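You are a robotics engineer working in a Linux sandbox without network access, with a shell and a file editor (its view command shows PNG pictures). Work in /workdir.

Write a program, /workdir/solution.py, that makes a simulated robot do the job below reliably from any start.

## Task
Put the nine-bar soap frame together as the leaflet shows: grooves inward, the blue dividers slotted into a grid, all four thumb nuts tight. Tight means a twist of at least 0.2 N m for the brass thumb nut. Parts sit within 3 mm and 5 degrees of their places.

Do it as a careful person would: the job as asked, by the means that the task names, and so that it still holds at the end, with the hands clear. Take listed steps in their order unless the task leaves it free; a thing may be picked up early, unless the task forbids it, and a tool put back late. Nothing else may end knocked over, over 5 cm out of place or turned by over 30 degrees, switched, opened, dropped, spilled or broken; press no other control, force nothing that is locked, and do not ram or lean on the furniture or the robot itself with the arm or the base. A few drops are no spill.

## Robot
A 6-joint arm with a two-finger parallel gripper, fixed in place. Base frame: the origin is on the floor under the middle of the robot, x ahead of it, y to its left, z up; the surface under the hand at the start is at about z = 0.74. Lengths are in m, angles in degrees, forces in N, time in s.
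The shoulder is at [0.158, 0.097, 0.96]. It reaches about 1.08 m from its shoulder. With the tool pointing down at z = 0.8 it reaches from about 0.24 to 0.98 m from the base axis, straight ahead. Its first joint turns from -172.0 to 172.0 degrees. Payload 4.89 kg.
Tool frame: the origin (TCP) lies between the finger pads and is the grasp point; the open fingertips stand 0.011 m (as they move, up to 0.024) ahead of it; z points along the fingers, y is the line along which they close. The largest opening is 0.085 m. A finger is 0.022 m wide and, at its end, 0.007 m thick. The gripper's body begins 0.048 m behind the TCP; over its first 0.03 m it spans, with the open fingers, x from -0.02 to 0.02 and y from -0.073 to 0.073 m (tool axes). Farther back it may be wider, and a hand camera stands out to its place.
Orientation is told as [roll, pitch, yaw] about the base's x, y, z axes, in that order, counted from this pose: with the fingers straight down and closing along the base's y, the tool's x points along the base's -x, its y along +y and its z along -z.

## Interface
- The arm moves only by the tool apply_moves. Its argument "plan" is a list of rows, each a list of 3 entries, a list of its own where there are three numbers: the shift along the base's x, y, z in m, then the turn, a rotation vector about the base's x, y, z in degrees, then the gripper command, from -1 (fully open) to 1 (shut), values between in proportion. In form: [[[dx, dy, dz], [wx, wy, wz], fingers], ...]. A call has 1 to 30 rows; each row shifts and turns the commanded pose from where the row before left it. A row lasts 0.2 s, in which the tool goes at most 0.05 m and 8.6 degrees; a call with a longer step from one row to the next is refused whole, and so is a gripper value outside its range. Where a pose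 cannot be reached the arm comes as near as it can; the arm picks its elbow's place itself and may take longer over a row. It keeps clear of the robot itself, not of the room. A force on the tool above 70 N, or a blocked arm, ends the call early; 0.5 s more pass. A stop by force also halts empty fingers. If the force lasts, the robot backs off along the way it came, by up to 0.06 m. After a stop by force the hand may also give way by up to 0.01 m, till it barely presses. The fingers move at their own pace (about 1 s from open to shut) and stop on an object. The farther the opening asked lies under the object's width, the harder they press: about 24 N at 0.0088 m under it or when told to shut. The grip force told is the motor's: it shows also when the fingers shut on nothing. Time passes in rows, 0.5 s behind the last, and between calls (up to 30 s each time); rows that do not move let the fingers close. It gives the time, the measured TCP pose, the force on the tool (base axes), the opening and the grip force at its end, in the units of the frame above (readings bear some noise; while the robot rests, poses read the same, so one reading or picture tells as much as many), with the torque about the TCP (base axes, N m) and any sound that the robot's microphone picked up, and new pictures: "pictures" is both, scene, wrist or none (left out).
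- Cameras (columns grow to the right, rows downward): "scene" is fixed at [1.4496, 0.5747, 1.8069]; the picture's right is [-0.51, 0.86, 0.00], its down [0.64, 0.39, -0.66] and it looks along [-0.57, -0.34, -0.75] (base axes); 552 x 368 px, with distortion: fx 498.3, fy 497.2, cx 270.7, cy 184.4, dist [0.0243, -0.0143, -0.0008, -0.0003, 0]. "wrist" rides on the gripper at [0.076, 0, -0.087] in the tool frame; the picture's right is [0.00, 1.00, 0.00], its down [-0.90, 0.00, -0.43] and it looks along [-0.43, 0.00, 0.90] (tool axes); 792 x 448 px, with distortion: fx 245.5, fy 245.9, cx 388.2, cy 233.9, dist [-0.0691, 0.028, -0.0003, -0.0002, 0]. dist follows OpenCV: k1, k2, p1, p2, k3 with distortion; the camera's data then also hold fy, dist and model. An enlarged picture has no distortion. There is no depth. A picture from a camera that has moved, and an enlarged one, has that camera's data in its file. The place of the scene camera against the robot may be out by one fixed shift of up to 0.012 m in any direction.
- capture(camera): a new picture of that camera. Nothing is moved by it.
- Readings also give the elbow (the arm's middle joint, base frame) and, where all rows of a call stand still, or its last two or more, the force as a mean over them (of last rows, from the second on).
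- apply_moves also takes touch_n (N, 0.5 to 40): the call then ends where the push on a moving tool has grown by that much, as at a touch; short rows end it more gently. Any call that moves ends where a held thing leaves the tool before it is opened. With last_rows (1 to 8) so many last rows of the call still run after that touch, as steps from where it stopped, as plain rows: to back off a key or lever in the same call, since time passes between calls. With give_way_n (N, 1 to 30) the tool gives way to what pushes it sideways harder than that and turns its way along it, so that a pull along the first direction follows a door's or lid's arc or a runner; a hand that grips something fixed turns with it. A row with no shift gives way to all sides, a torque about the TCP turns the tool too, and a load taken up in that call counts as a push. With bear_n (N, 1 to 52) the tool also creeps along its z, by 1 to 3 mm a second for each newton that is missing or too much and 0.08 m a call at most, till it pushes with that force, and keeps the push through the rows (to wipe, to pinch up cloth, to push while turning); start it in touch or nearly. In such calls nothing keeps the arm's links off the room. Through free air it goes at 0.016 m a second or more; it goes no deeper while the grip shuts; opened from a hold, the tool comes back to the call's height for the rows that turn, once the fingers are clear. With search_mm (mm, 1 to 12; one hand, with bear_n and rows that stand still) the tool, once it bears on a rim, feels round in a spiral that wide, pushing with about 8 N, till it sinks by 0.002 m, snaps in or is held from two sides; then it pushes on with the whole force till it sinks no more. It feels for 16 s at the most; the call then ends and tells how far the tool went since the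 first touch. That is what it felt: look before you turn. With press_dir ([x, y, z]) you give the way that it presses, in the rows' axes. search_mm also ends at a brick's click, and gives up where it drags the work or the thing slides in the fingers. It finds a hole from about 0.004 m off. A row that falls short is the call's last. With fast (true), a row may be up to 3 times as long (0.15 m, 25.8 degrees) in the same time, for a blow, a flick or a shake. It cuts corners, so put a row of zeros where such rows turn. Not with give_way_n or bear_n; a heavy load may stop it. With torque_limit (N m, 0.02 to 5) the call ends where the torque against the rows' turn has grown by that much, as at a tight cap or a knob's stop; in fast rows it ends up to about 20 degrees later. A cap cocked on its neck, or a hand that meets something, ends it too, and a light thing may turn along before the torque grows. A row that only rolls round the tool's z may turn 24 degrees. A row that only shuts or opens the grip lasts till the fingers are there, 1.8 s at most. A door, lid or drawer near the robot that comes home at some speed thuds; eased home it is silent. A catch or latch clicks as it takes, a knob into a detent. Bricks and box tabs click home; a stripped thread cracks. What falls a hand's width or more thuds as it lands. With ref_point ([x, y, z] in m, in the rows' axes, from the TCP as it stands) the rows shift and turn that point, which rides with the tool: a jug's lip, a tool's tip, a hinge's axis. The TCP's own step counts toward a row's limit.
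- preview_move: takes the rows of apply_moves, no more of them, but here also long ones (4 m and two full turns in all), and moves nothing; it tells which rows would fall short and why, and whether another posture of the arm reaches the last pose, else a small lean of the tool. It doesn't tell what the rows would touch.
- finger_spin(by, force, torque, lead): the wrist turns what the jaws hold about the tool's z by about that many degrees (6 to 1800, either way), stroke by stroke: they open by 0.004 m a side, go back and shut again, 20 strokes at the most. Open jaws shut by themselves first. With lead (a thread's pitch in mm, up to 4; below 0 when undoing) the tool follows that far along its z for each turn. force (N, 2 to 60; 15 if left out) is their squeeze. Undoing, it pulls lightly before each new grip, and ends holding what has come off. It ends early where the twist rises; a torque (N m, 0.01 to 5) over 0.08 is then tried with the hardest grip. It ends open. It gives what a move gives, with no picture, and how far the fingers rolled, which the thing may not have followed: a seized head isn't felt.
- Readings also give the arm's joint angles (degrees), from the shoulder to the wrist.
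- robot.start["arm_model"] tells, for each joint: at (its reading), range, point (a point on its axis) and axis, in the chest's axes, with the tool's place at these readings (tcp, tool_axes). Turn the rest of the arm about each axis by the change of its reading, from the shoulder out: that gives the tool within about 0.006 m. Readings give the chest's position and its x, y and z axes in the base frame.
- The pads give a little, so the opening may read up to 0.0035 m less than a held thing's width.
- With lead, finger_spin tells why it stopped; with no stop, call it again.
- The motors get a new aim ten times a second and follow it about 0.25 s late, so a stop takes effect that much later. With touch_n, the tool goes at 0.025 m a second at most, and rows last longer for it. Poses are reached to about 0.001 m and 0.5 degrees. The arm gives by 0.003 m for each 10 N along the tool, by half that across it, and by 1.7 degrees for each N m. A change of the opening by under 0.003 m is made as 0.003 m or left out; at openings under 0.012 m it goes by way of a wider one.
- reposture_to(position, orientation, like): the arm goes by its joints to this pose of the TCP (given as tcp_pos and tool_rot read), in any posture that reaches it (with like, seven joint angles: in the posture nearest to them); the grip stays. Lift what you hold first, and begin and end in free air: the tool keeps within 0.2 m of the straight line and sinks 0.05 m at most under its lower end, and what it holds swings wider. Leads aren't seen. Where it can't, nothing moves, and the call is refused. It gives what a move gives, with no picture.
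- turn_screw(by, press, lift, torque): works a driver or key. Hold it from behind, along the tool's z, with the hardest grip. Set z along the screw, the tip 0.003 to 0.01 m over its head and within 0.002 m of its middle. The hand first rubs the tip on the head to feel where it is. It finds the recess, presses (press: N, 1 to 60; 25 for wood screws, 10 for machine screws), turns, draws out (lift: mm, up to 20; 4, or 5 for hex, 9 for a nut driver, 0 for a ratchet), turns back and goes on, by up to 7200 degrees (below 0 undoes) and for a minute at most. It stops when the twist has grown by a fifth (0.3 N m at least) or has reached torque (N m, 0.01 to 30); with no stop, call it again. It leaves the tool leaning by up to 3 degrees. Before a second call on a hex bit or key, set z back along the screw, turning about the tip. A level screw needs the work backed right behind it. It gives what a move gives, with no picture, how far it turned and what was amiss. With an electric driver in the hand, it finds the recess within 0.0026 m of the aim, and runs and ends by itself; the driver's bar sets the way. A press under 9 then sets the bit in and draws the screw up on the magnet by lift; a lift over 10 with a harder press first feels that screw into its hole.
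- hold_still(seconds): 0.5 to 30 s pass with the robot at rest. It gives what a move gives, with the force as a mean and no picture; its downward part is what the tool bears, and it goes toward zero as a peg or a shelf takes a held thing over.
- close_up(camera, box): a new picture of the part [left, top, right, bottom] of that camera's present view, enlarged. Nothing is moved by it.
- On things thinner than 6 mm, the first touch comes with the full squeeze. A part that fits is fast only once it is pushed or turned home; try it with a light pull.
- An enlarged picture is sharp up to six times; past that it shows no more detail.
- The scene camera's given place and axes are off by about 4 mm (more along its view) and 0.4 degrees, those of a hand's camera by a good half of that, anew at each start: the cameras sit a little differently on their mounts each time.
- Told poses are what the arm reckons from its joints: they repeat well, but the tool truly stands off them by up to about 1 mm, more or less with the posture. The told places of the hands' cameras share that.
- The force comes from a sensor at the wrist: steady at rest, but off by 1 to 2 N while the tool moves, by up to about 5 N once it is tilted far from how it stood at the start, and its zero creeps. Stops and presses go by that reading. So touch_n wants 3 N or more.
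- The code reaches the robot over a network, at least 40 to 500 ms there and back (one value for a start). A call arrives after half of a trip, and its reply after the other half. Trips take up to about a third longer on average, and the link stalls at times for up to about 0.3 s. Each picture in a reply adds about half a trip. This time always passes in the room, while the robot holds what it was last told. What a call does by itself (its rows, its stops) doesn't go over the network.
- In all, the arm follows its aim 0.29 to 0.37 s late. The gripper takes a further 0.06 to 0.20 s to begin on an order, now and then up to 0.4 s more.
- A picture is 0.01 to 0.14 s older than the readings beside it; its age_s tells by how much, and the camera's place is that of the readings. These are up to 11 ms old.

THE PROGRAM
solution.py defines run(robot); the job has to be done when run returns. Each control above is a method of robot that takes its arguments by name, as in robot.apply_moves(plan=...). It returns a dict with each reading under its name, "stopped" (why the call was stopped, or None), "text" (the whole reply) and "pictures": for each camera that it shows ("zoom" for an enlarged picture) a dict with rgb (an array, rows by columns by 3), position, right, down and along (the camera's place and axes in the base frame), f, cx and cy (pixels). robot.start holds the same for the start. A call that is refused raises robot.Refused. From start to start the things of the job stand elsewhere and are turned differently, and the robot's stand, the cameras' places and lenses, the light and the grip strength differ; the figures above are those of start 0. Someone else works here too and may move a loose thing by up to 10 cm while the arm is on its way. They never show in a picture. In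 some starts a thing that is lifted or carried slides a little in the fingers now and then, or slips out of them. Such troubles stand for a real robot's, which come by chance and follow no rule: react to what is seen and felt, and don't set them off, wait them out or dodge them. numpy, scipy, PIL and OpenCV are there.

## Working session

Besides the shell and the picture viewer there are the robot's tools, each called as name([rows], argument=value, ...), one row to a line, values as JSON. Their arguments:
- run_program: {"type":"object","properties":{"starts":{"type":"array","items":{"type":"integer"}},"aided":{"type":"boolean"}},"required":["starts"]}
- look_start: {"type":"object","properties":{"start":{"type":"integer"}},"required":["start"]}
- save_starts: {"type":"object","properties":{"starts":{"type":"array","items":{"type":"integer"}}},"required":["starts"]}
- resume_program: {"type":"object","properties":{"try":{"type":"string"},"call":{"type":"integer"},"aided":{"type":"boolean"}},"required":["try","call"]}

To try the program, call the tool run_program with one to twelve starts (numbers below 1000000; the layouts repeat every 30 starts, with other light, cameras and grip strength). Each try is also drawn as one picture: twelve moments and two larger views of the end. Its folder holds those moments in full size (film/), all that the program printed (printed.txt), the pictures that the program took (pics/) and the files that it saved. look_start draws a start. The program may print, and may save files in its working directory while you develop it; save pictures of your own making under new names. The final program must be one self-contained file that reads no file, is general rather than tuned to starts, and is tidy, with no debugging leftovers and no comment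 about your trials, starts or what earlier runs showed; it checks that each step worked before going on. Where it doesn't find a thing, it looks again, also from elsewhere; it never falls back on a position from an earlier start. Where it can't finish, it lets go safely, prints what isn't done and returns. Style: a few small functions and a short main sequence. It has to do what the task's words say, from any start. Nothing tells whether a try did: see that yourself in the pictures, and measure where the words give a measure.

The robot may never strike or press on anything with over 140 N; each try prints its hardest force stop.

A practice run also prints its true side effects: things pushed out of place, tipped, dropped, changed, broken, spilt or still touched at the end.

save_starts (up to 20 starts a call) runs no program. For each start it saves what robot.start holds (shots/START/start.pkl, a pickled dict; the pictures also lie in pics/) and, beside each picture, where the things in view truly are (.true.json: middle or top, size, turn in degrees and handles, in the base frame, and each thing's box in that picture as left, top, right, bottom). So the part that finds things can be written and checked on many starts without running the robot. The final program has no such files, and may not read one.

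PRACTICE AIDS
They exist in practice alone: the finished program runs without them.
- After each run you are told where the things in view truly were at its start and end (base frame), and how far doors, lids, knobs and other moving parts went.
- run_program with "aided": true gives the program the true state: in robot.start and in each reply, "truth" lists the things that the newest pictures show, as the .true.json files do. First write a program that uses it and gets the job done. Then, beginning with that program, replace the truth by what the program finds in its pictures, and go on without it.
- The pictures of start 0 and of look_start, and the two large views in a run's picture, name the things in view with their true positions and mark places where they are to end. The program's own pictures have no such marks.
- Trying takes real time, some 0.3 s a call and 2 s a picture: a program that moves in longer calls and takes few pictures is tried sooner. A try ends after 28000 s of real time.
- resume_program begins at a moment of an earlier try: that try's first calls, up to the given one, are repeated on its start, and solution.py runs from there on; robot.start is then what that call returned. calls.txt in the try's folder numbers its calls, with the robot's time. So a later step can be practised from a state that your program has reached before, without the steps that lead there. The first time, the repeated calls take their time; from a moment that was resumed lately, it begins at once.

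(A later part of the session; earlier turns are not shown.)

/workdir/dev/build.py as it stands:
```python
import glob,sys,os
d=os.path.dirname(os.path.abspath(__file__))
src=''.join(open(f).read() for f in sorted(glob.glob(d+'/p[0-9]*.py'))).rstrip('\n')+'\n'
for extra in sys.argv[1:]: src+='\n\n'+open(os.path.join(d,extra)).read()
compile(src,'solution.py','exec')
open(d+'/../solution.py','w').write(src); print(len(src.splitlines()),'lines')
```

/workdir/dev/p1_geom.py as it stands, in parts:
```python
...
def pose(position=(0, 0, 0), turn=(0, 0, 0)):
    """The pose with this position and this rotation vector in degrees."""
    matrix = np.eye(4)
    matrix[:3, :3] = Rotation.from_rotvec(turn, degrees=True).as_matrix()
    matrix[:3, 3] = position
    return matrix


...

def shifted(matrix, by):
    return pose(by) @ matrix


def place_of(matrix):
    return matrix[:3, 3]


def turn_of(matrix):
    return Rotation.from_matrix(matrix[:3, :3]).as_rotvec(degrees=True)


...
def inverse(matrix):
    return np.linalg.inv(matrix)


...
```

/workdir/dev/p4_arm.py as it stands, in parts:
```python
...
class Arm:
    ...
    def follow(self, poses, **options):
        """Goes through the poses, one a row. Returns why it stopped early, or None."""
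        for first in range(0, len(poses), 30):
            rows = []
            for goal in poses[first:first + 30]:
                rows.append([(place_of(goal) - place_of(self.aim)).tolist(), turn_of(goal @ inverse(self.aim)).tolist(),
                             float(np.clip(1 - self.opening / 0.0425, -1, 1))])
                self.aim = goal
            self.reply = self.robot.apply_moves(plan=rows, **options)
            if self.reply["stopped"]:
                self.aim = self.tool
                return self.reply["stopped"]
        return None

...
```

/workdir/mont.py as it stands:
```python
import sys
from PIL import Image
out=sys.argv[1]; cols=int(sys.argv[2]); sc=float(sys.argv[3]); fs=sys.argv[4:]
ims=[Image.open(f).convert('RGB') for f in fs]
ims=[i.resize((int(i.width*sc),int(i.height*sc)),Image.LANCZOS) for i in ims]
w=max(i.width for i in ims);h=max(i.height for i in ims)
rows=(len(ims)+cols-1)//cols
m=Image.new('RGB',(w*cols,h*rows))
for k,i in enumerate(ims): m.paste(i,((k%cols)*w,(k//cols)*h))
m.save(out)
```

run_program(starts=[0,1,2,3,4,5,6,7,8,9], aided=true)

```text
start 0: the program ran to its end; ended at 263 s after 131 calls; force stops 0; side effects: none; picture: runs/008_start0/film.png
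truly, at the start (base frame, m): frame base middle [0.694, 0.068, 0.779], turned 177.0 degrees; long wall middle [0.903, 0.129, 0.765], turned 93.0 degrees; end wall middle [0.893, -0.103, 0.765], turned 176.0 degrees; long divider strip middle [0.485, 0.083, 0.78], turned -94.0 degrees; short divider strip middle [0.418, 0.088, 0.78], turned -94.0 degrees; long wall middle [1.004, 0.155, 0.765], turned 68.0 degrees; end wall middle [0.422, -0.074, 0.765], turned 11.0 degrees; long divider strip middle [0.451, 0.086, 0.78], turned -94.0 degrees; short divider strip middle [0.384, 0.091, 0.78], turned -94.0 degrees; brass thumb nut middle [0.743, 0.214, 0.748], turned -160.0 degrees; brass thumb nut middle [0.446, 0.251, 0.748], turned 159.0 degrees; brass thumb nut middle [0.576, 0.263, 0.748], turned 24.0 degrees; brass thumb nut middle [0.509, 0.245, 0.748], turned 71.0 degrees; leaflet middle [0.652, -0.242, 0.873], turned -179.0 degrees; divider holder middle [0.434, 0.087, 0.752], turned 176.0 degrees
truly, at the end (base frame, m): frame base middle [0.694, 0.068, 0.779], turned 177.0 degrees; long wall middle [0.903, 0.129, 0.765], turned 93.0 degrees; end wall middle [0.893, -0.103, 0.765], turned 176.0 degrees; long divider strip middle [0.485, 0.083, 0.78], turned -94.0 degrees; short divider strip middle [0.418, 0.088, 0.78], turned -94.0 degrees; long wall middle [1.004, 0.155, 0.765], turned 68.0 degrees; end wall middle [0.422, -0.074, 0.765], turned 11.0 degrees; long divider strip middle [0.451, 0.086, 0.78], turned -94.0 degrees; short divider strip middle [0.384, 0.091, 0.78], turned -94.0 degrees; brass thumb nut middle [0.743, 0.214, 0.748], turned -160.0 degrees; brass thumb nut middle [0.446, 0.251, 0.748], turned 159.0 degrees; brass thumb nut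 middle [0.576, 0.263, 0.748], turned 24.0 degrees; brass thumb nut middle [0.509, 0.245, 0.748], turned 71.0 degrees; leaflet middle [0.652, -0.242, 0.873], turned -179.0 degrees; rose clay soap bar middle [1.129, 0.06, 0.77], turned -178.0 degrees; rose clay soap bar middle [1.13, 0.0, 0.77], turned -180.0 degrees
None [-5.9, 18.3, 0.0, 77.8, 96.2, 90.0, -92.9] -6.0 -92.9 0.181
None [-6.0, 25.3, 0.0, 94.2, 119.6, 90.0, -92.8] -6.0 -92.8 0.26
None [-6.0, 25.3, 0.0, 94.1, 119.5, 89.9, -2.8] -6.0 -2.8 0.26
None [-5.9, 25.4, 0.0, 93.9, 119.2, 90.1, 86.9] -6.0 86.8 0.259
None [-5.9, 18.4, 0.0, 77.6, 96.0, 90.1, 86.9] -5.9 86.9 0.18
plain
[[0.49 0.39 0.18 0.06 0.17 0.18]
 [0.37 0.21 0.15 0.19 0.21 0.17]
 [0.59 0.22 0.13 0.28 0.18 0.13]
 [0.37 0.29 0.1  0.19 0.33 0.26]
 [0.31 0.25 0.14 0.24 0.13 0.13]]
[[ 0.3 -0.3 -0.2 -0.1 -0.1 -0.1]
 [ 0.3 -0.4 -0.1 -0.1 -0.1  0. ]
 [-0.2  0.3  0.   0.4  0.1  0. ]
 [-0.2  0.1  0.  -0.4  0.3 -0. ]
 [-0.3  0.1  0.  -0.1 -0.1  0. ]]
back
[[0.58 0.17 0.36 0.09 0.13 0.17]
 [0.35 0.23 0.39 0.12 0.16 0.23]
 [0.38 0.35 0.35 0.19 0.2  0.13]
 [0.43 0.37 0.33 0.02 0.13 0.15]
 [0.21 0.15 0.38 0.13 0.17 0.17]]
[[ 0.6 -0.3  0.5  0.1  0.2 -0.2]
 [ 0.4 -0.1  0.  -0.2 -0.2  0.3]
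 [-0.7 -0.2 -0.4  0.2 -0.3 -0. ]
 [ 0.6  0.3 -0.4 -0.   0.2 -0.1]
 [ 0.1  0.3  0.5 -0.   0.2 -0.1]]
dither
[[1.47 1.09 1.63 0.11 0.16 0.15]
 [1.54 1.37 1.82 0.23 0.13 0.09]
 [1.7  1.29 1.88 0.15 0.08 0.08]
 [1.84 1.44 2.09 0.11 0.1  0.12]
 [1.88 1.56 2.04 0.28 0.08 0.04]]
[[ 0.  -0.2  0.3  0.1  0.  -0.1]
 [ 0.1  0.3  0.  -0.2  0.1  0.1]
 [ 1.   0.3  0.6 -0.1 -0.1  0.1]
 [ 0.5  0.1  0.7 -0.  -0.1  0.1]
 [ 0.8  0.2  0.5 -0.2 -0.   0. ]]
slowback
[[3.02 2.68 2.97 0.19 0.11 0.19]
 [0.74 0.63 0.8  0.16 0.17 0.18]
 [0.33 0.17 0.38 0.2  0.18 0.22]
 [0.28 0.43 0.44 0.24 0.18 0.17]
 [0.3  0.41 0.28 0.19 0.1  0.19]]
[[ 3.   2.9  3.  -0.4  0.1 -0.2]
 [ 0.9  0.3  0.5  0.3 -0.   0.1]
 [-0.1 -0.1  0.2 -0.3  0.1  0.2]
 [ 0.3  0.4  0.2  0.3  0.  -0.1]
 [ 0.2  0.4 -0.2 -0.3  0.   0.3]]

start 1: the program ran to its end; ended at 17 s after 11 calls; force stops 0; side effects: none; picture: runs/008_start1/film.png
truly, at the start (base frame, m): frame base middle [0.785, 0.023, 0.779], turned -179.0 degrees; long wall middle [0.974, 0.051, 0.765], turned 90.0 degrees; end wall middle [0.941, -0.14, 0.765], turned 2.0 degrees; long divider strip middle [0.593, 0.037, 0.78], turned -97.0 degrees; short divider strip middle [0.526, 0.045, 0.78], turned -97.0 degrees; long wall middle [1.131, 0.044, 0.765], turned 98.0 degrees; end wall middle [0.601, -0.104, 0.765], turned 178.0 degrees; long divider strip middle [0.559, 0.041, 0.78], turned -97.0 degrees; short divider strip middle [0.493, 0.049, 0.78], turned -97.0 degrees; brass thumb nut middle [1.059, 0.06, 0.748], turned -146.0 degrees; brass thumb nut middle [0.882, 0.176, 0.748], turned -16.0 degrees; brass thumb nut middle [0.714, 0.209, 0.748], turned -41.0 degrees; brass thumb nut middle [0.562, 0.212, 0.748], turned 3.0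 degrees; divider holder middle [0.542, 0.043, 0.752], turned 173.0 degrees
truly, at the end (base frame, m): frame base middle [0.785, 0.023, 0.779], turned -179.0 degrees; long wall middle [0.974, 0.051, 0.765], turned 90.0 degrees; end wall middle [0.941, -0.14, 0.765], turned 2.0 degrees; long divider strip middle [0.593, 0.037, 0.78], turned -97.0 degrees; short divider strip middle [0.526, 0.045, 0.78], turned -97.0 degrees; long wall middle [1.131, 0.044, 0.765], turned 98.0 degrees; end wall middle [0.601, -0.104, 0.765], turned 178.0 degrees; long divider strip middle [0.559, 0.041, 0.78], turned -97.0 degrees; short divider strip middle [0.493, 0.049, 0.78], turned -97.0 degrees; brass thumb nut middle [1.059, 0.06, 0.748], turned -146.0 degrees; brass thumb nut middle [0.882, 0.176, 0.748], turned -16.0 degrees; brass thumb nut middle [0.714, 0.209, 0.748], turned -41.0 degrees; brass thumb nut middle [0.562, 0.212, 0.748], turned 3.0 degrees; leaflet middle [0.759, -0.294, 0.873], turned 173.0 degrees; divider holder middle [0.542, 0.043, 0.752], turned 173.0 degrees
None [-8.8, 31.5, 0.0, 58.4, 89.6, 90.0, -100.0] -8.9 -100.1 0.104
None [-8.9, 36.3, 0.0, 76.2, 112.2, 90.0, -100.0] -8.9 -100.0 0.174
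None [-8.9, 36.1, 0.0, 76.6, 112.7, 89.8, -10.1] -8.9 -10.1 0.175
None [-8.8, 36.1, 0.0, 76.6, 112.9, 90.1, 80.2] -8.8 80.2 0.176
None [-8.8, 31.2, 0.0, 59.1, 90.4, 90.1, 80.2] -8.8 80.2 0.106

start 2: the program ran to its end; ended at 16 s after 11 calls; force stops 0; side effects: none; picture: runs/008_start2/film.png
truly, at the start (base frame, m): frame base middle [0.728, 0.042, 0.779], turned 180.0 degrees; long wall middle [0.95, 0.072, 0.765], turned 87.0 degrees; end wall middle [1.072, -0.086, 0.765], turned 79.0 degrees; long divider strip middle [0.53, 0.037, 0.78], turned -90.0 degrees; short divider strip middle [0.463, 0.037, 0.78], turned -90.0 degrees; long wall middle [1.01, 0.04, 0.765], turned 90.0 degrees; end wall middle [0.609, -0.106, 0.765], turned 175.0 degrees; long divider strip middle [0.496, 0.037, 0.78], turned -90.0 degrees; short divider strip middle [0.429, 0.037, 0.78], turned -90.0 degrees; brass thumb nut middle [0.777, -0.102, 0.748], turned 120.0 degrees; brass thumb nut middle [0.836, 0.205, 0.748], turned -143.0 degrees; brass thumb nut middle [0.542, 0.216, 0.748], turned -71.0 degrees; brass thumb nut middle [0.727, 0.204, 0.748], turned 82.0 degrees; leaflet middle [0.724, -0.26, 0.873], turned -176.0 degrees; divider holder middle [0.479, 0.037, 0.752], turned -180.0 degrees
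truly, at the end (base frame, m): frame base middle [0.728, 0.042, 0.779], turned 180.0 degrees; long wall middle [0.95, 0.072, 0.765], turned 87.0 degrees; end wall middle [1.072, -0.086, 0.765], turned 79.0 degrees; long divider strip middle [0.53, 0.037, 0.78], turned -90.0 degrees; short divider strip middle [0.463, 0.037, 0.78], turned -90.0 degrees; long wall middle [1.01, 0.04, 0.765], turned 90.0 degrees; end wall middle [0.609, -0.106, 0.765], turned 175.0 degrees; long divider strip middle [0.496, 0.037, 0.78], turned -90.0 degrees; short divider strip middle [0.429, 0.037, 0.78], turned -90.0 degrees; brass thumb nut middle [0.777, -0.102, 0.748], turned 120.0 degrees; brass thumb nut middle [0.836, 0.205, 0.748], turned -143.0 degrees; brass thumb nut middle [0.542, 0.216, 0.748], turned -71.0 degrees; brass thumb nut middle [0.727, 0.204, 0.748], turned 82.0 degrees; leaflet middle [0.724, -0.26, 0.873], turned -176.0 degrees; divider holder middle [0.479, 0.037, 0.752], turned -180.0 degrees
None [-7.9, 22.9, 0.0, 71.5, 94.3, 90.2, -97.8] -7.9 -97.8 0.153
None [-7.9, 29.1, 0.0, 88.0, 117.2, 90.1, -97.7] -7.9 -97.7 0.229
None [-8.0, 29.2, 0.0, 87.9, 117.0, 90.1, -7.8] -7.9 -7.8 0.228
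None [-8.0, 29.2, 0.0, 87.9, 116.8, 89.9, 82.0] -8.0 82.1 0.228
None [-8.0, 22.7, 0.0, 71.7, 94.4, 89.9, 82.0] -8.0 82.0 0.154

start 3: the program ran to its end; ended at 18 s after 11 calls; force stops 0; side effects: none; picture: runs/008_start3/film.png
truly, at the start (base frame, m): frame base middle [0.74, 0.047, 0.779], turned 180.0 degrees; long wall middle [1.104, 0.024, 0.765], turned -92.0 degrees; end wall middle [0.765, -0.116, 0.765], turned -8.0 degrees; long divider strip middle [0.55, 0.111, 0.78], turned -96.0 degrees; short divider strip middle [0.483, 0.117, 0.78], turned -96.0 degrees; long wall middle [1.042, 0.036, 0.765], turned 82.0 degrees; end wall middle [0.515, -0.101, 0.765], turned 4.0 degrees; long divider strip middle [0.516, 0.114, 0.78], turned -96.0 degrees; short divider strip middle [0.449, 0.121, 0.78], turned -96.0 degrees; brass thumb nut middle [0.967, 0.051, 0.748], turned 167.0 degrees; brass thumb nut middle [0.833, 0.196, 0.748], turned -23.0 degrees; brass thumb nut middle [0.929, 0.203, 0.748], turned -33.0 degrees; brass thumb nut middle [0.924, -0.065, 0.748], turned 41.0 degrees; leaflet middle [0.78, -0.319, 0.873], turned 176.0 degrees
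truly, at the end (base frame, m): frame base middle [0.74, 0.047, 0.779], turned 180.0 degrees; long wall middle [1.104, 0.024, 0.765], turned -92.0 degrees; end wall middle [0.765, -0.116, 0.765], turned -8.0 degrees; long divider strip middle [0.55, 0.111, 0.78], turned -96.0 degrees; short divider strip middle [0.483, 0.117, 0.78], turned -96.0 degrees; long wall middle [1.042, 0.036, 0.765], turned 82.0 degrees; end wall middle [0.515, -0.101, 0.765], turned 4.0 degrees; long divider strip middle [0.516, 0.114, 0.78], turned -96.0 degrees; short divider strip middle [0.449, 0.121, 0.78], turned -96.0 degrees; brass thumb nut middle [0.967, 0.051, 0.748], turned 167.0 degrees; brass thumb nut middle [0.833, 0.196, 0.748], turned -23.0 degrees; brass thumb nut middle [0.929, 0.203, 0.748], turned -33.0 degrees; brass thumb nut middle [0.924, -0.065, 0.748], turned 41.0 degrees; divider holder middle [0.499, 0.116, 0.752], turned 174.0 degrees; leaflet middle [0.78, -0.319, 0.873], turned 176.0 degrees
None [-7.3, 24.7, 0.0, 68.9, 93.4, 90.2, -97.0] -7.3 -97.0 0.143
None [-7.3, 30.7, 0.0, 85.5, 116.0, 90.2, -97.5] -7.3 -97.5 0.217
None [-7.3, 30.7, 0.0, 85.4, 115.9, 90.0, -7.4] -7.4 -7.5 0.217
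None [-7.4, 30.7, 0.0, 85.5, 116.0, 89.8, 82.4] -7.4 82.4 0.216
None [-7.4, 24.6, 0.0, 68.9, 93.3, 89.8, 82.4] -7.4 82.4 0.143

start 4: the program ran to its end; ended at 17 s after 11 calls; force stops 0; side effects: none; picture: runs/008_start4/film.png
truly, at the start (base frame, m): frame base middle [0.79, 0.047, 0.779], turned 180.0 degrees; long wall middle [1.001, 0.067, 0.765], turned 92.0 degrees; end wall middle [0.857, -0.106, 0.765], turned -1.0 degrees; long divider strip middle [0.596, 0.051, 0.78], turned -99.0 degrees; short divider strip middle [0.53, 0.062, 0.78], turned -99.0 degrees; long wall middle [1.076, 0.061, 0.765], turned 76.0 degrees; end wall middle [0.579, -0.124, 0.765], turned -8.0 degrees; long divider strip middle [0.562, 0.057, 0.78], turned -99.0 degrees; short divider strip middle [0.496, 0.067, 0.78], turned -99.0 degrees; brass thumb nut middle [0.768, 0.198, 0.748], turned -169.0 degrees; brass thumb nut middle [0.701, 0.208, 0.748], turned 100.0 degrees; brass thumb nut middle [0.853, 0.206, 0.748], turned 1.0 degrees; brass thumb nut middle [0.581, 0.231, 0.748], turned 140.0 degrees; divider holder middle [0.546, 0.059, 0.752], turned 171.0 degrees
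truly, at the end (base frame, m): frame base middle [0.79, 0.047, 0.779], turned 180.0 degrees; long wall middle [1.001, 0.067, 0.765], turned 92.0 degrees; end wall middle [0.857, -0.106, 0.765], turned -1.0 degrees; long divider strip middle [0.596, 0.051, 0.78], turned -99.0 degrees; short divider strip middle [0.53, 0.062, 0.78], turned -99.0 degrees; long wall middle [1.076, 0.061, 0.765], turned 76.0 degrees; end wall middle [0.579, -0.124, 0.765], turned -8.0 degrees; long divider strip middle [0.562, 0.057, 0.78], turned -99.0 degrees; short divider strip middle [0.496, 0.067, 0.78], turned -99.0 degrees; brass thumb nut middle [0.768, 0.198, 0.748], turned -169.0 degrees; brass thumb nut middle [0.701, 0.208, 0.748], turned 100.0 degrees; brass thumb nut middle [0.853, 0.206, 0.748], turned 1.0 degrees; brass thumb nut middle [0.581, 0.231, 0.748], turned 140.0 degrees; divider holder middle [0.546, 0.059, 0.752], turned 171.0 degrees; leaflet middle [0.789, -0.287, 0.873], turned 173.0 degrees
None [-6.9, 32.2, 0.0, 57.5, 89.8, 89.9, -96.9] -6.9 -96.9 0.101
None [-6.9, 36.9, 0.0, 75.3, 112.3, 89.9, -96.9] -6.9 -96.9 0.17
None [-7.0, 36.9, 0.0, 75.3, 112.3, 89.8, -6.9] -7.0 -7.0 0.17
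None [-6.9, 36.9, 0.0, 75.2, 112.1, 89.9, 83.0] -6.9 83.0 0.169
None [-6.9, 32.2, 0.0, 57.4, 89.6, 89.9, 82.9] -6.9 82.9 0.1

start 5: the program ran to its end; ended at 17 s after 11 calls; force stops 0; side effects: none; picture: runs/008_start5/film.png
truly, at the start (base frame, m): frame base middle [0.756, -0.099, 0.779], turned 179.0 degrees; long wall middle [0.941, -0.094, 0.765], turned 90.0 degrees; end wall middle [0.979, -0.201, 0.765], turned -91.0 degrees; long divider strip middle [0.546, -0.098, 0.78], turned -90.0 degrees; short divider strip middle [0.479, -0.098, 0.78], turned -90.0 degrees; long wall middle [1.061, -0.116, 0.765], turned 109.0 degrees; end wall middle [0.521, -0.25, 0.765], turned -3.0 degrees; long divider strip middle [0.512, -0.098, 0.78], turned -90.0 degrees; short divider strip middle [0.445, -0.098, 0.78], turned -90.0 degrees; brass thumb nut middle [0.719, 0.066, 0.748], turned -41.0 degrees; brass thumb nut middle [0.713, -0.248, 0.748], turned 172.0 degrees; brass thumb nut middle [0.564, 0.048, 0.748], turned -140.0 degrees; brass thumb nut middle [0.628, 0.061, 0.748], turned -100.0 degrees; leaflet middle [0.694, -0.395, 0.873], turned 178.0 degrees; divider holder middle [0.495, -0.098, 0.752], turned -180.0 degrees
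truly, at the end (base frame, m): frame base middle [0.756, -0.099, 0.779], turned 179.0 degrees; long wall middle [0.941, -0.094, 0.765], turned 90.0 degrees; end wall middle [0.979, -0.201, 0.765], turned -91.0 degrees; long divider strip middle [0.546, -0.098, 0.78], turned -90.0 degrees; short divider strip middle [0.479, -0.098, 0.78], turned -90.0 degrees; long wall middle [1.061, -0.116, 0.765], turned 109.0 degrees; end wall middle [0.521, -0.25, 0.765], turned -3.0 degrees; long divider strip middle [0.512, -0.098, 0.78], turned -90.0 degrees; short divider strip middle [0.445, -0.098, 0.78], turned -90.0 degrees; brass thumb nut middle [0.719, 0.066, 0.748], turned -41.0 degrees; brass thumb nut middle [0.713, -0.248, 0.748], turned 172.0 degrees; brass thumb nut middle [0.564, 0.048, 0.748], turned -140.0 degrees; brass thumb nut middle [0.628, 0.061, 0.748], turned -100.0 degrees; leaflet middle [0.694, -0.395, 0.873], turned 178.0 degrees; divider holder middle [0.495, -0.098, 0.752], turned -180.0 degrees
None [-19.0, 27.9, 0.0, 64.1, 91.8, 90.2, -108.0] -19.0 -108.0 0.124
None [-19.2, 33.3, 0.0, 81.3, 114.6, 89.8, -108.2] -19.2 -108.2 0.196
None [-19.1, 33.2, 0.0, 81.5, 115.0, 90.1, -18.2] -19.1 -18.2 0.198
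None [-19.1, 33.4, 0.0, 81.1, 114.5, 90.1, 71.9] -19.1 71.9 0.196
None [-19.1, 27.8, 0.0, 64.2, 92.0, 90.1, 71.8] -19.1 71.8 0.125

start 6: the program ran to its end; ended at 23 s after 11 calls; force stops 0; side effects: none; picture: runs/008_start6/film.png
truly, at the start (base frame, m): frame base middle [0.795, 0.003, 0.779], turned -175.0 degrees; long wall middle [1.002, -0.016, 0.765], turned 92.0 degrees; end wall middle [0.839, -0.181, 0.765], turned -21.0 degrees; long divider strip middle [0.58, -0.007, 0.78], turned -81.0 degrees; short divider strip middle [0.514, -0.018, 0.78], turned -81.0 degrees; long wall middle [1.054, 0.029, 0.765], turned 87.0 degrees; end wall middle [0.649, -0.18, 0.765], turned -158.0 degrees; long divider strip middle [0.546, -0.013, 0.78], turned -81.0 degrees; short divider strip middle [0.48, -0.024, 0.78], turned -81.0 degrees; brass thumb nut middle [0.831, 0.178, 0.748], turned 92.0 degrees; brass thumb nut middle [0.895, 0.17, 0.748], turned 93.0 degrees; brass thumb nut middle [0.568, 0.151, 0.748], turned -60.0 degrees; brass thumb nut middle [0.639, 0.153, 0.748], turned 118.0 degrees
truly, at the end (base frame, m): frame base middle [0.795, 0.003, 0.779], turned -175.0 degrees; long wall middle [1.002, -0.016, 0.765], turned 92.0 degrees; end wall middle [0.839, -0.181, 0.765], turned -21.0 degrees; long divider strip middle [0.58, -0.007, 0.78], turned -81.0 degrees; short divider strip middle [0.514, -0.018, 0.78], turned -81.0 degrees; long wall middle [1.054, 0.029, 0.765], turned 87.0 degrees; end wall middle [0.649, -0.18, 0.765], turned -158.0 degrees; long divider strip middle [0.546, -0.013, 0.78], turned -81.0 degrees; short divider strip middle [0.48, -0.024, 0.78], turned -81.0 degrees; brass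 thumb nut middle [0.831, 0.178, 0.748], turned 92.0 degrees; brass thumb nut middle [0.895, 0.17, 0.748], turned 93.0 degrees; brass thumb nut middle [0.568, 0.151, 0.748], turned -60.0 degrees; brass thumb nut middle [0.639, 0.153, 0.748], turned 118.0 degrees; divider holder middle [0.53, -0.015, 0.752], turned -171.0 degrees; leaflet middle [0.788, -0.346, 0.873], turned -179.0 degrees
None [-10.2, 32.7, 0.0, 56.7, 89.5, 90.1, -105.3] -10.2 -105.3 0.098
None [-10.2, 37.4, 0.0, 74.4, 111.8, 90.1, -105.3] -10.2 -105.2 0.166
None [-10.2, 37.4, 0.0, 74.3, 111.6, 90.1, -15.3] -10.2 -15.2 0.166
None [-10.3, 37.5, 0.0, 74.2, 111.4, 89.9, 74.5] -10.3 74.5 0.165
None [-10.3, 32.7, 0.0, 56.6, 89.3, 89.9, 74.5] -10.3 74.5 0.098

start 7: the program ran to its end; ended at 19 s after 11 calls; force stops 0; side effects: none; picture: runs/008_start7/film.png
truly, at the start (base frame, m): frame base middle [0.817, 0.056, 0.779], turned -169.0 degrees; long wall middle [1.033, 0.042, 0.765], turned -94.0 degrees; end wall middle [0.913, -0.113, 0.765], turned 5.0 degrees; long divider strip middle [0.588, -0.036, 0.78], turned -79.0 degrees; short divider strip middle [0.523, -0.049, 0.78], turned -79.0 degrees; long wall middle [1.106, -0.024, 0.765], turned -83.0 degrees; end wall middle [0.729, -0.127, 0.765], turned -22.0 degrees; long divider strip middle [0.555, -0.043, 0.78], turned -79.0 degrees; short divider strip middle [0.489, -0.056, 0.78], turned -79.0 degrees; brass thumb nut middle [0.527, 0.1, 0.748], turned 43.0 degrees; brass thumb nut middle [0.823, 0.22, 0.748], turned 88.0 degrees; brass thumb nut middle [0.606, 0.184, 0.748], turned -74.0 degrees; brass thumb nut middle [0.475, 0.201, 0.748], turned -35.0 degrees; divider holder middle [0.538, -0.046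, 0.752], turned -169.0 degrees
truly, at the end (base frame, m): frame base middle [0.817, 0.056, 0.779], turned -169.0 degrees; long wall middle [1.033, 0.042, 0.765], turned -94.0 degrees; end wall middle [0.913, -0.113, 0.765], turned 5.0 degrees; long divider strip middle [0.588, -0.036, 0.78], turned -79.0 degrees; short divider strip middle [0.523, -0.049, 0.78], turned -79.0 degrees; long wall middle [1.106, -0.024, 0.765], turned -83.0 degrees; end wall middle [0.729, -0.127, 0.765], turned -22.0 degrees; long divider strip middle [0.555, -0.043, 0.78], turned -79.0 degrees; short divider strip middle [0.489, -0.056, 0.78], turned -79.0 degrees; brass thumb nut middle [0.527, 0.1, 0.748], turned 43.0 degrees; brass thumb nut middle [0.823, 0.22, 0.748], turned 88.0 degrees; brass thumb nut middle [0.606, 0.184, 0.748], turned -74.0 degrees; brass thumb nut middle [0.475, 0.201, 0.748], turned -35.0 degrees; leaflet middle [0.829, -0.302, 0.873], turned -176.0 degrees; divider holder middle [0.538, -0.046, 0.752], turned -169.0 degrees
None [-5.9, 36.9, 0.0, 49.9, 86.8, 90.0, -106.8] -6.0 -106.9 0.076
None [-6.0, 40.6, 0.0, 68.8, 109.4, 90.1, -106.9] -6.0 -106.9 0.143
None [-5.9, 40.6, 0.0, 68.8, 109.4, 90.1, -17.0] -6.0 -17.0 0.142
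None [-6.0, 40.8, 0.0, 68.5, 109.1, 90.1, 72.9] -6.0 72.9 0.142
None [-6.0, 37.0, 0.0, 49.6, 86.4, 90.1, 72.8] -6.0 72.8 0.075

start 8: the program ran to its end; ended at 19 s after 11 calls; force stops 0; side effects: none; picture: runs/008_start8/film.png
truly, at the start (base frame, m): frame base middle [0.707, -0.115, 0.779], turned -180.0 degrees; long wall middle [1.005, -0.1, 0.765], turned 84.0 degrees; end wall middle [0.777, -0.26, 0.765], turned 0.0 degrees; long divider strip middle [0.526, -0.15, 0.78], turned -93.0 degrees; short divider strip middle [0.459, -0.146, 0.78], turned -93.0 degrees; long wall middle [0.934, -0.169, 0.765], turned 89.0 degrees; end wall middle [0.656, -0.308, 0.765], turned 177.0 degrees; long divider strip middle [0.492, -0.148, 0.78], turned -93.0 degrees; short divider strip middle [0.425, -0.144, 0.78], turned -93.0 degrees; brass thumb nut middle [0.586, 0.025, 0.748], turned 104.0 degrees; brass thumb nut middle [0.81, 0.024, 0.748], turned 92.0 degrees; brass thumb nut middle [0.44, -0.005, 0.748], turned -109.0 degrees; brass thumb nut middle [0.759, 0.035, 0.748], turned -57.0 degrees; leaflet middle [0.74, -0.445, 0.873], turned 177.0 degrees; divider holder middle [0.475, -0.147, 0.752], turned 177.0 degrees
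truly, at the end (base frame, m): frame base middle [0.707, -0.115, 0.779], turned -180.0 degrees; long wall middle [1.005, -0.1, 0.765], turned 84.0 degrees; end wall middle [0.777, -0.26, 0.765], turned 0.0 degrees; long divider strip middle [0.526, -0.15, 0.78], turned -93.0 degrees; short divider strip middle [0.459, -0.146, 0.78], turned -93.0 degrees; long wall middle [0.934, -0.169, 0.765], turned 89.0 degrees; end wall middle [0.656, -0.308, 0.765], turned 177.0 degrees; long divider strip middle [0.492, -0.148, 0.78], turned -93.0 degrees; short divider strip middle [0.425, -0.144, 0.78], turned -93.0 degrees; brass thumb nut middle [0.586, 0.025, 0.748], turned 104.0 degrees; brass thumb nut middle [0.81, 0.024, 0.748], turned 92.0 degrees; brass thumb nut middle [0.44, -0.005, 0.748], turned -109.0 degrees; brass thumb nut middle [0.759, 0.035, 0.748], turned -57.0 degrees; divider holder middle [0.475, -0.147, 0.752], turned 177.0 degrees; leaflet middle [0.74, -0.445, 0.873], turned 177.0 degrees
None [-21.8, 21.0, 0.0, 74.1, 95.1, 90.0, -111.7] -21.8 -111.7 0.164
None [-21.8, 27.6, 0.0, 90.6, 118.2, 90.0, -111.7] -21.8 -111.6 0.242
None [-21.7, 27.6, 0.0, 90.5, 118.2, 90.2, -21.8] -21.8 -21.8 0.242
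None [-21.8, 27.6, 0.0, 90.5, 118.1, 90.1, 68.3] -21.8 68.2 0.241
None [-21.8, 20.9, 0.0, 74.2, 95.2, 90.1, 68.2] -21.8 68.2 0.165

start 9: the program ran to its end; ended at 19 s after 11 calls; force stops 0; side effects: none; picture: runs/008_start9/film.png
truly, at the start (base frame, m): frame base middle [0.852, -0.107, 0.779], turned -180.0 degrees; long wall middle [1.049, -0.13, 0.765], turned 93.0 degrees; end wall middle [0.886, -0.326, 0.765], turned -10.0 degrees; long divider strip middle [0.648, -0.105, 0.78], turned -83.0 degrees; short divider strip middle [0.581, -0.112, 0.78], turned -83.0 degrees; long wall middle [1.103, -0.19, 0.765], turned -86.0 degrees; end wall middle [0.685, -0.328, 0.765], turned 164.0 degrees; long divider strip middle [0.614, -0.109, 0.78], turned -83.0 degrees; short divider strip middle [0.547, -0.116, 0.78], turned -83.0 degrees; brass thumb nut middle [0.96, 0.035, 0.748], turned -110.0 degrees; brass thumb nut middle [0.573, 0.042, 0.748], turned 49.0 degrees; brass thumb nut middle [0.646, 0.052, 0.748], turned 24.0 degrees; brass thumb nut middle [0.794, 0.05, 0.748], turned -64.0 degrees; divider holder middle [0.597, -0.11, 0.752], turned -173.0 degrees
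truly, at the end (base frame, m): frame base middle [0.852, -0.107, 0.779], turned -180.0 degrees; long wall middle [1.049, -0.13, 0.765], turned 93.0 degrees; end wall middle [0.886, -0.326, 0.765], turned -10.0 degrees; long divider strip middle [0.648, -0.105, 0.78], turned -83.0 degrees; short divider strip middle [0.581, -0.112, 0.78], turned -83.0 degrees; long wall middle [1.103, -0.19, 0.765], turned -86.0 degrees; end wall middle [0.685, -0.328, 0.765], turned 164.0 degrees; long divider strip middle [0.614, -0.109, 0.78], turned -83.0 degrees; short divider strip middle [0.547, -0.116, 0.78], turned -83.0 degrees; brass thumb nut middle [0.96, 0.035, 0.748], turned -110.0 degrees; brass thumb nut middle [0.573, 0.042, 0.748], turned 49.0 degrees; brass thumb nut middle [0.646, 0.052, 0.748], turned 24.0 degrees; brass thumb nut middle [0.794, 0.05, 0.748], turned -64.0 degrees; divider holder middle [0.597, -0.11, 0.752], turned -173.0 degrees; leaflet middle [0.884, -0.478, 0.873], turned 180.0 degrees
None [-17.4, 45.2, 0.0, 35.5, 80.7, 89.9, -107.4] -17.4 -107.4 0.039
None [-17.4, 46.7, 0.0, 58.1, 104.7, 89.9, -107.4] -17.4 -107.4 0.102
None [-17.3, 46.7, 0.0, 58.1, 104.9, 90.1, -17.1] -17.3 -17.1 0.102
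None [-17.3, 46.8, 0.0, 57.7, 104.3, 90.1, 72.7] -17.3 72.7 0.101
None [-17.3, 45.3, 0.0, 35.4, 80.5, 90.2, 72.7] -17.2 72.7 0.038
```

```bash
cd /workdir
python3 - <<'E'
s=open('/workdir/dev/p4_arm.py').read()
old=s[s.index('                rows.append([(place_of(goal)'):s.index('            self.reply = self.robot.apply_moves')]
s=s.replace(old,'''                shift = np.round(place_of(goal) - place_of(self.aim), 4)
                turn = np.round(turn_of(goal @ inverse(self.aim)), 2)
                rows.append([shift.tolist(), turn.tolist(), float(np.clip(1 - self.opening / 0.0425, -1, 1))])
                self.aim = moved(self.aim, shift, turn)
''')
open('/workdir/dev/p4_arm.py','w').write(s)
s=open('/workdir/dev/p1_geom.py').read()
s=s.replace('''def shifted(matrix, by):
    return pose(by) @ matrix
''','''def moved(matrix, shift, turn=(0, 0, 0)):
    """The pose shifted, and turned about its own origin, along the base's axes."""
    return pose(place_of(matrix) + shift, turn) @ pose(-place_of(matrix)) @ matrix
''')
open('/workdir/dev/p1_geom.py','w').write(s)
E
python3 mont.py pics/m.png 2 1 runs/008_start1/pics/*zoom.png runs/008_start6/pics/003_zoom.png runs/008_start8/pics/003_zoom.png runs/008_start9/pics/011_zoom.png
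```

```text
Traceback (most recent call last):
  File "/workdir/mont.py", line 4, in <module>
    ims=[Image.open(f).convert('RGB') for f in fs]
         ~~~~~~~~~~^^^
FileNotFoundError: [Errno 2] No such file or directory: 'runs/008_start6/pics/003_zoom.png'
```

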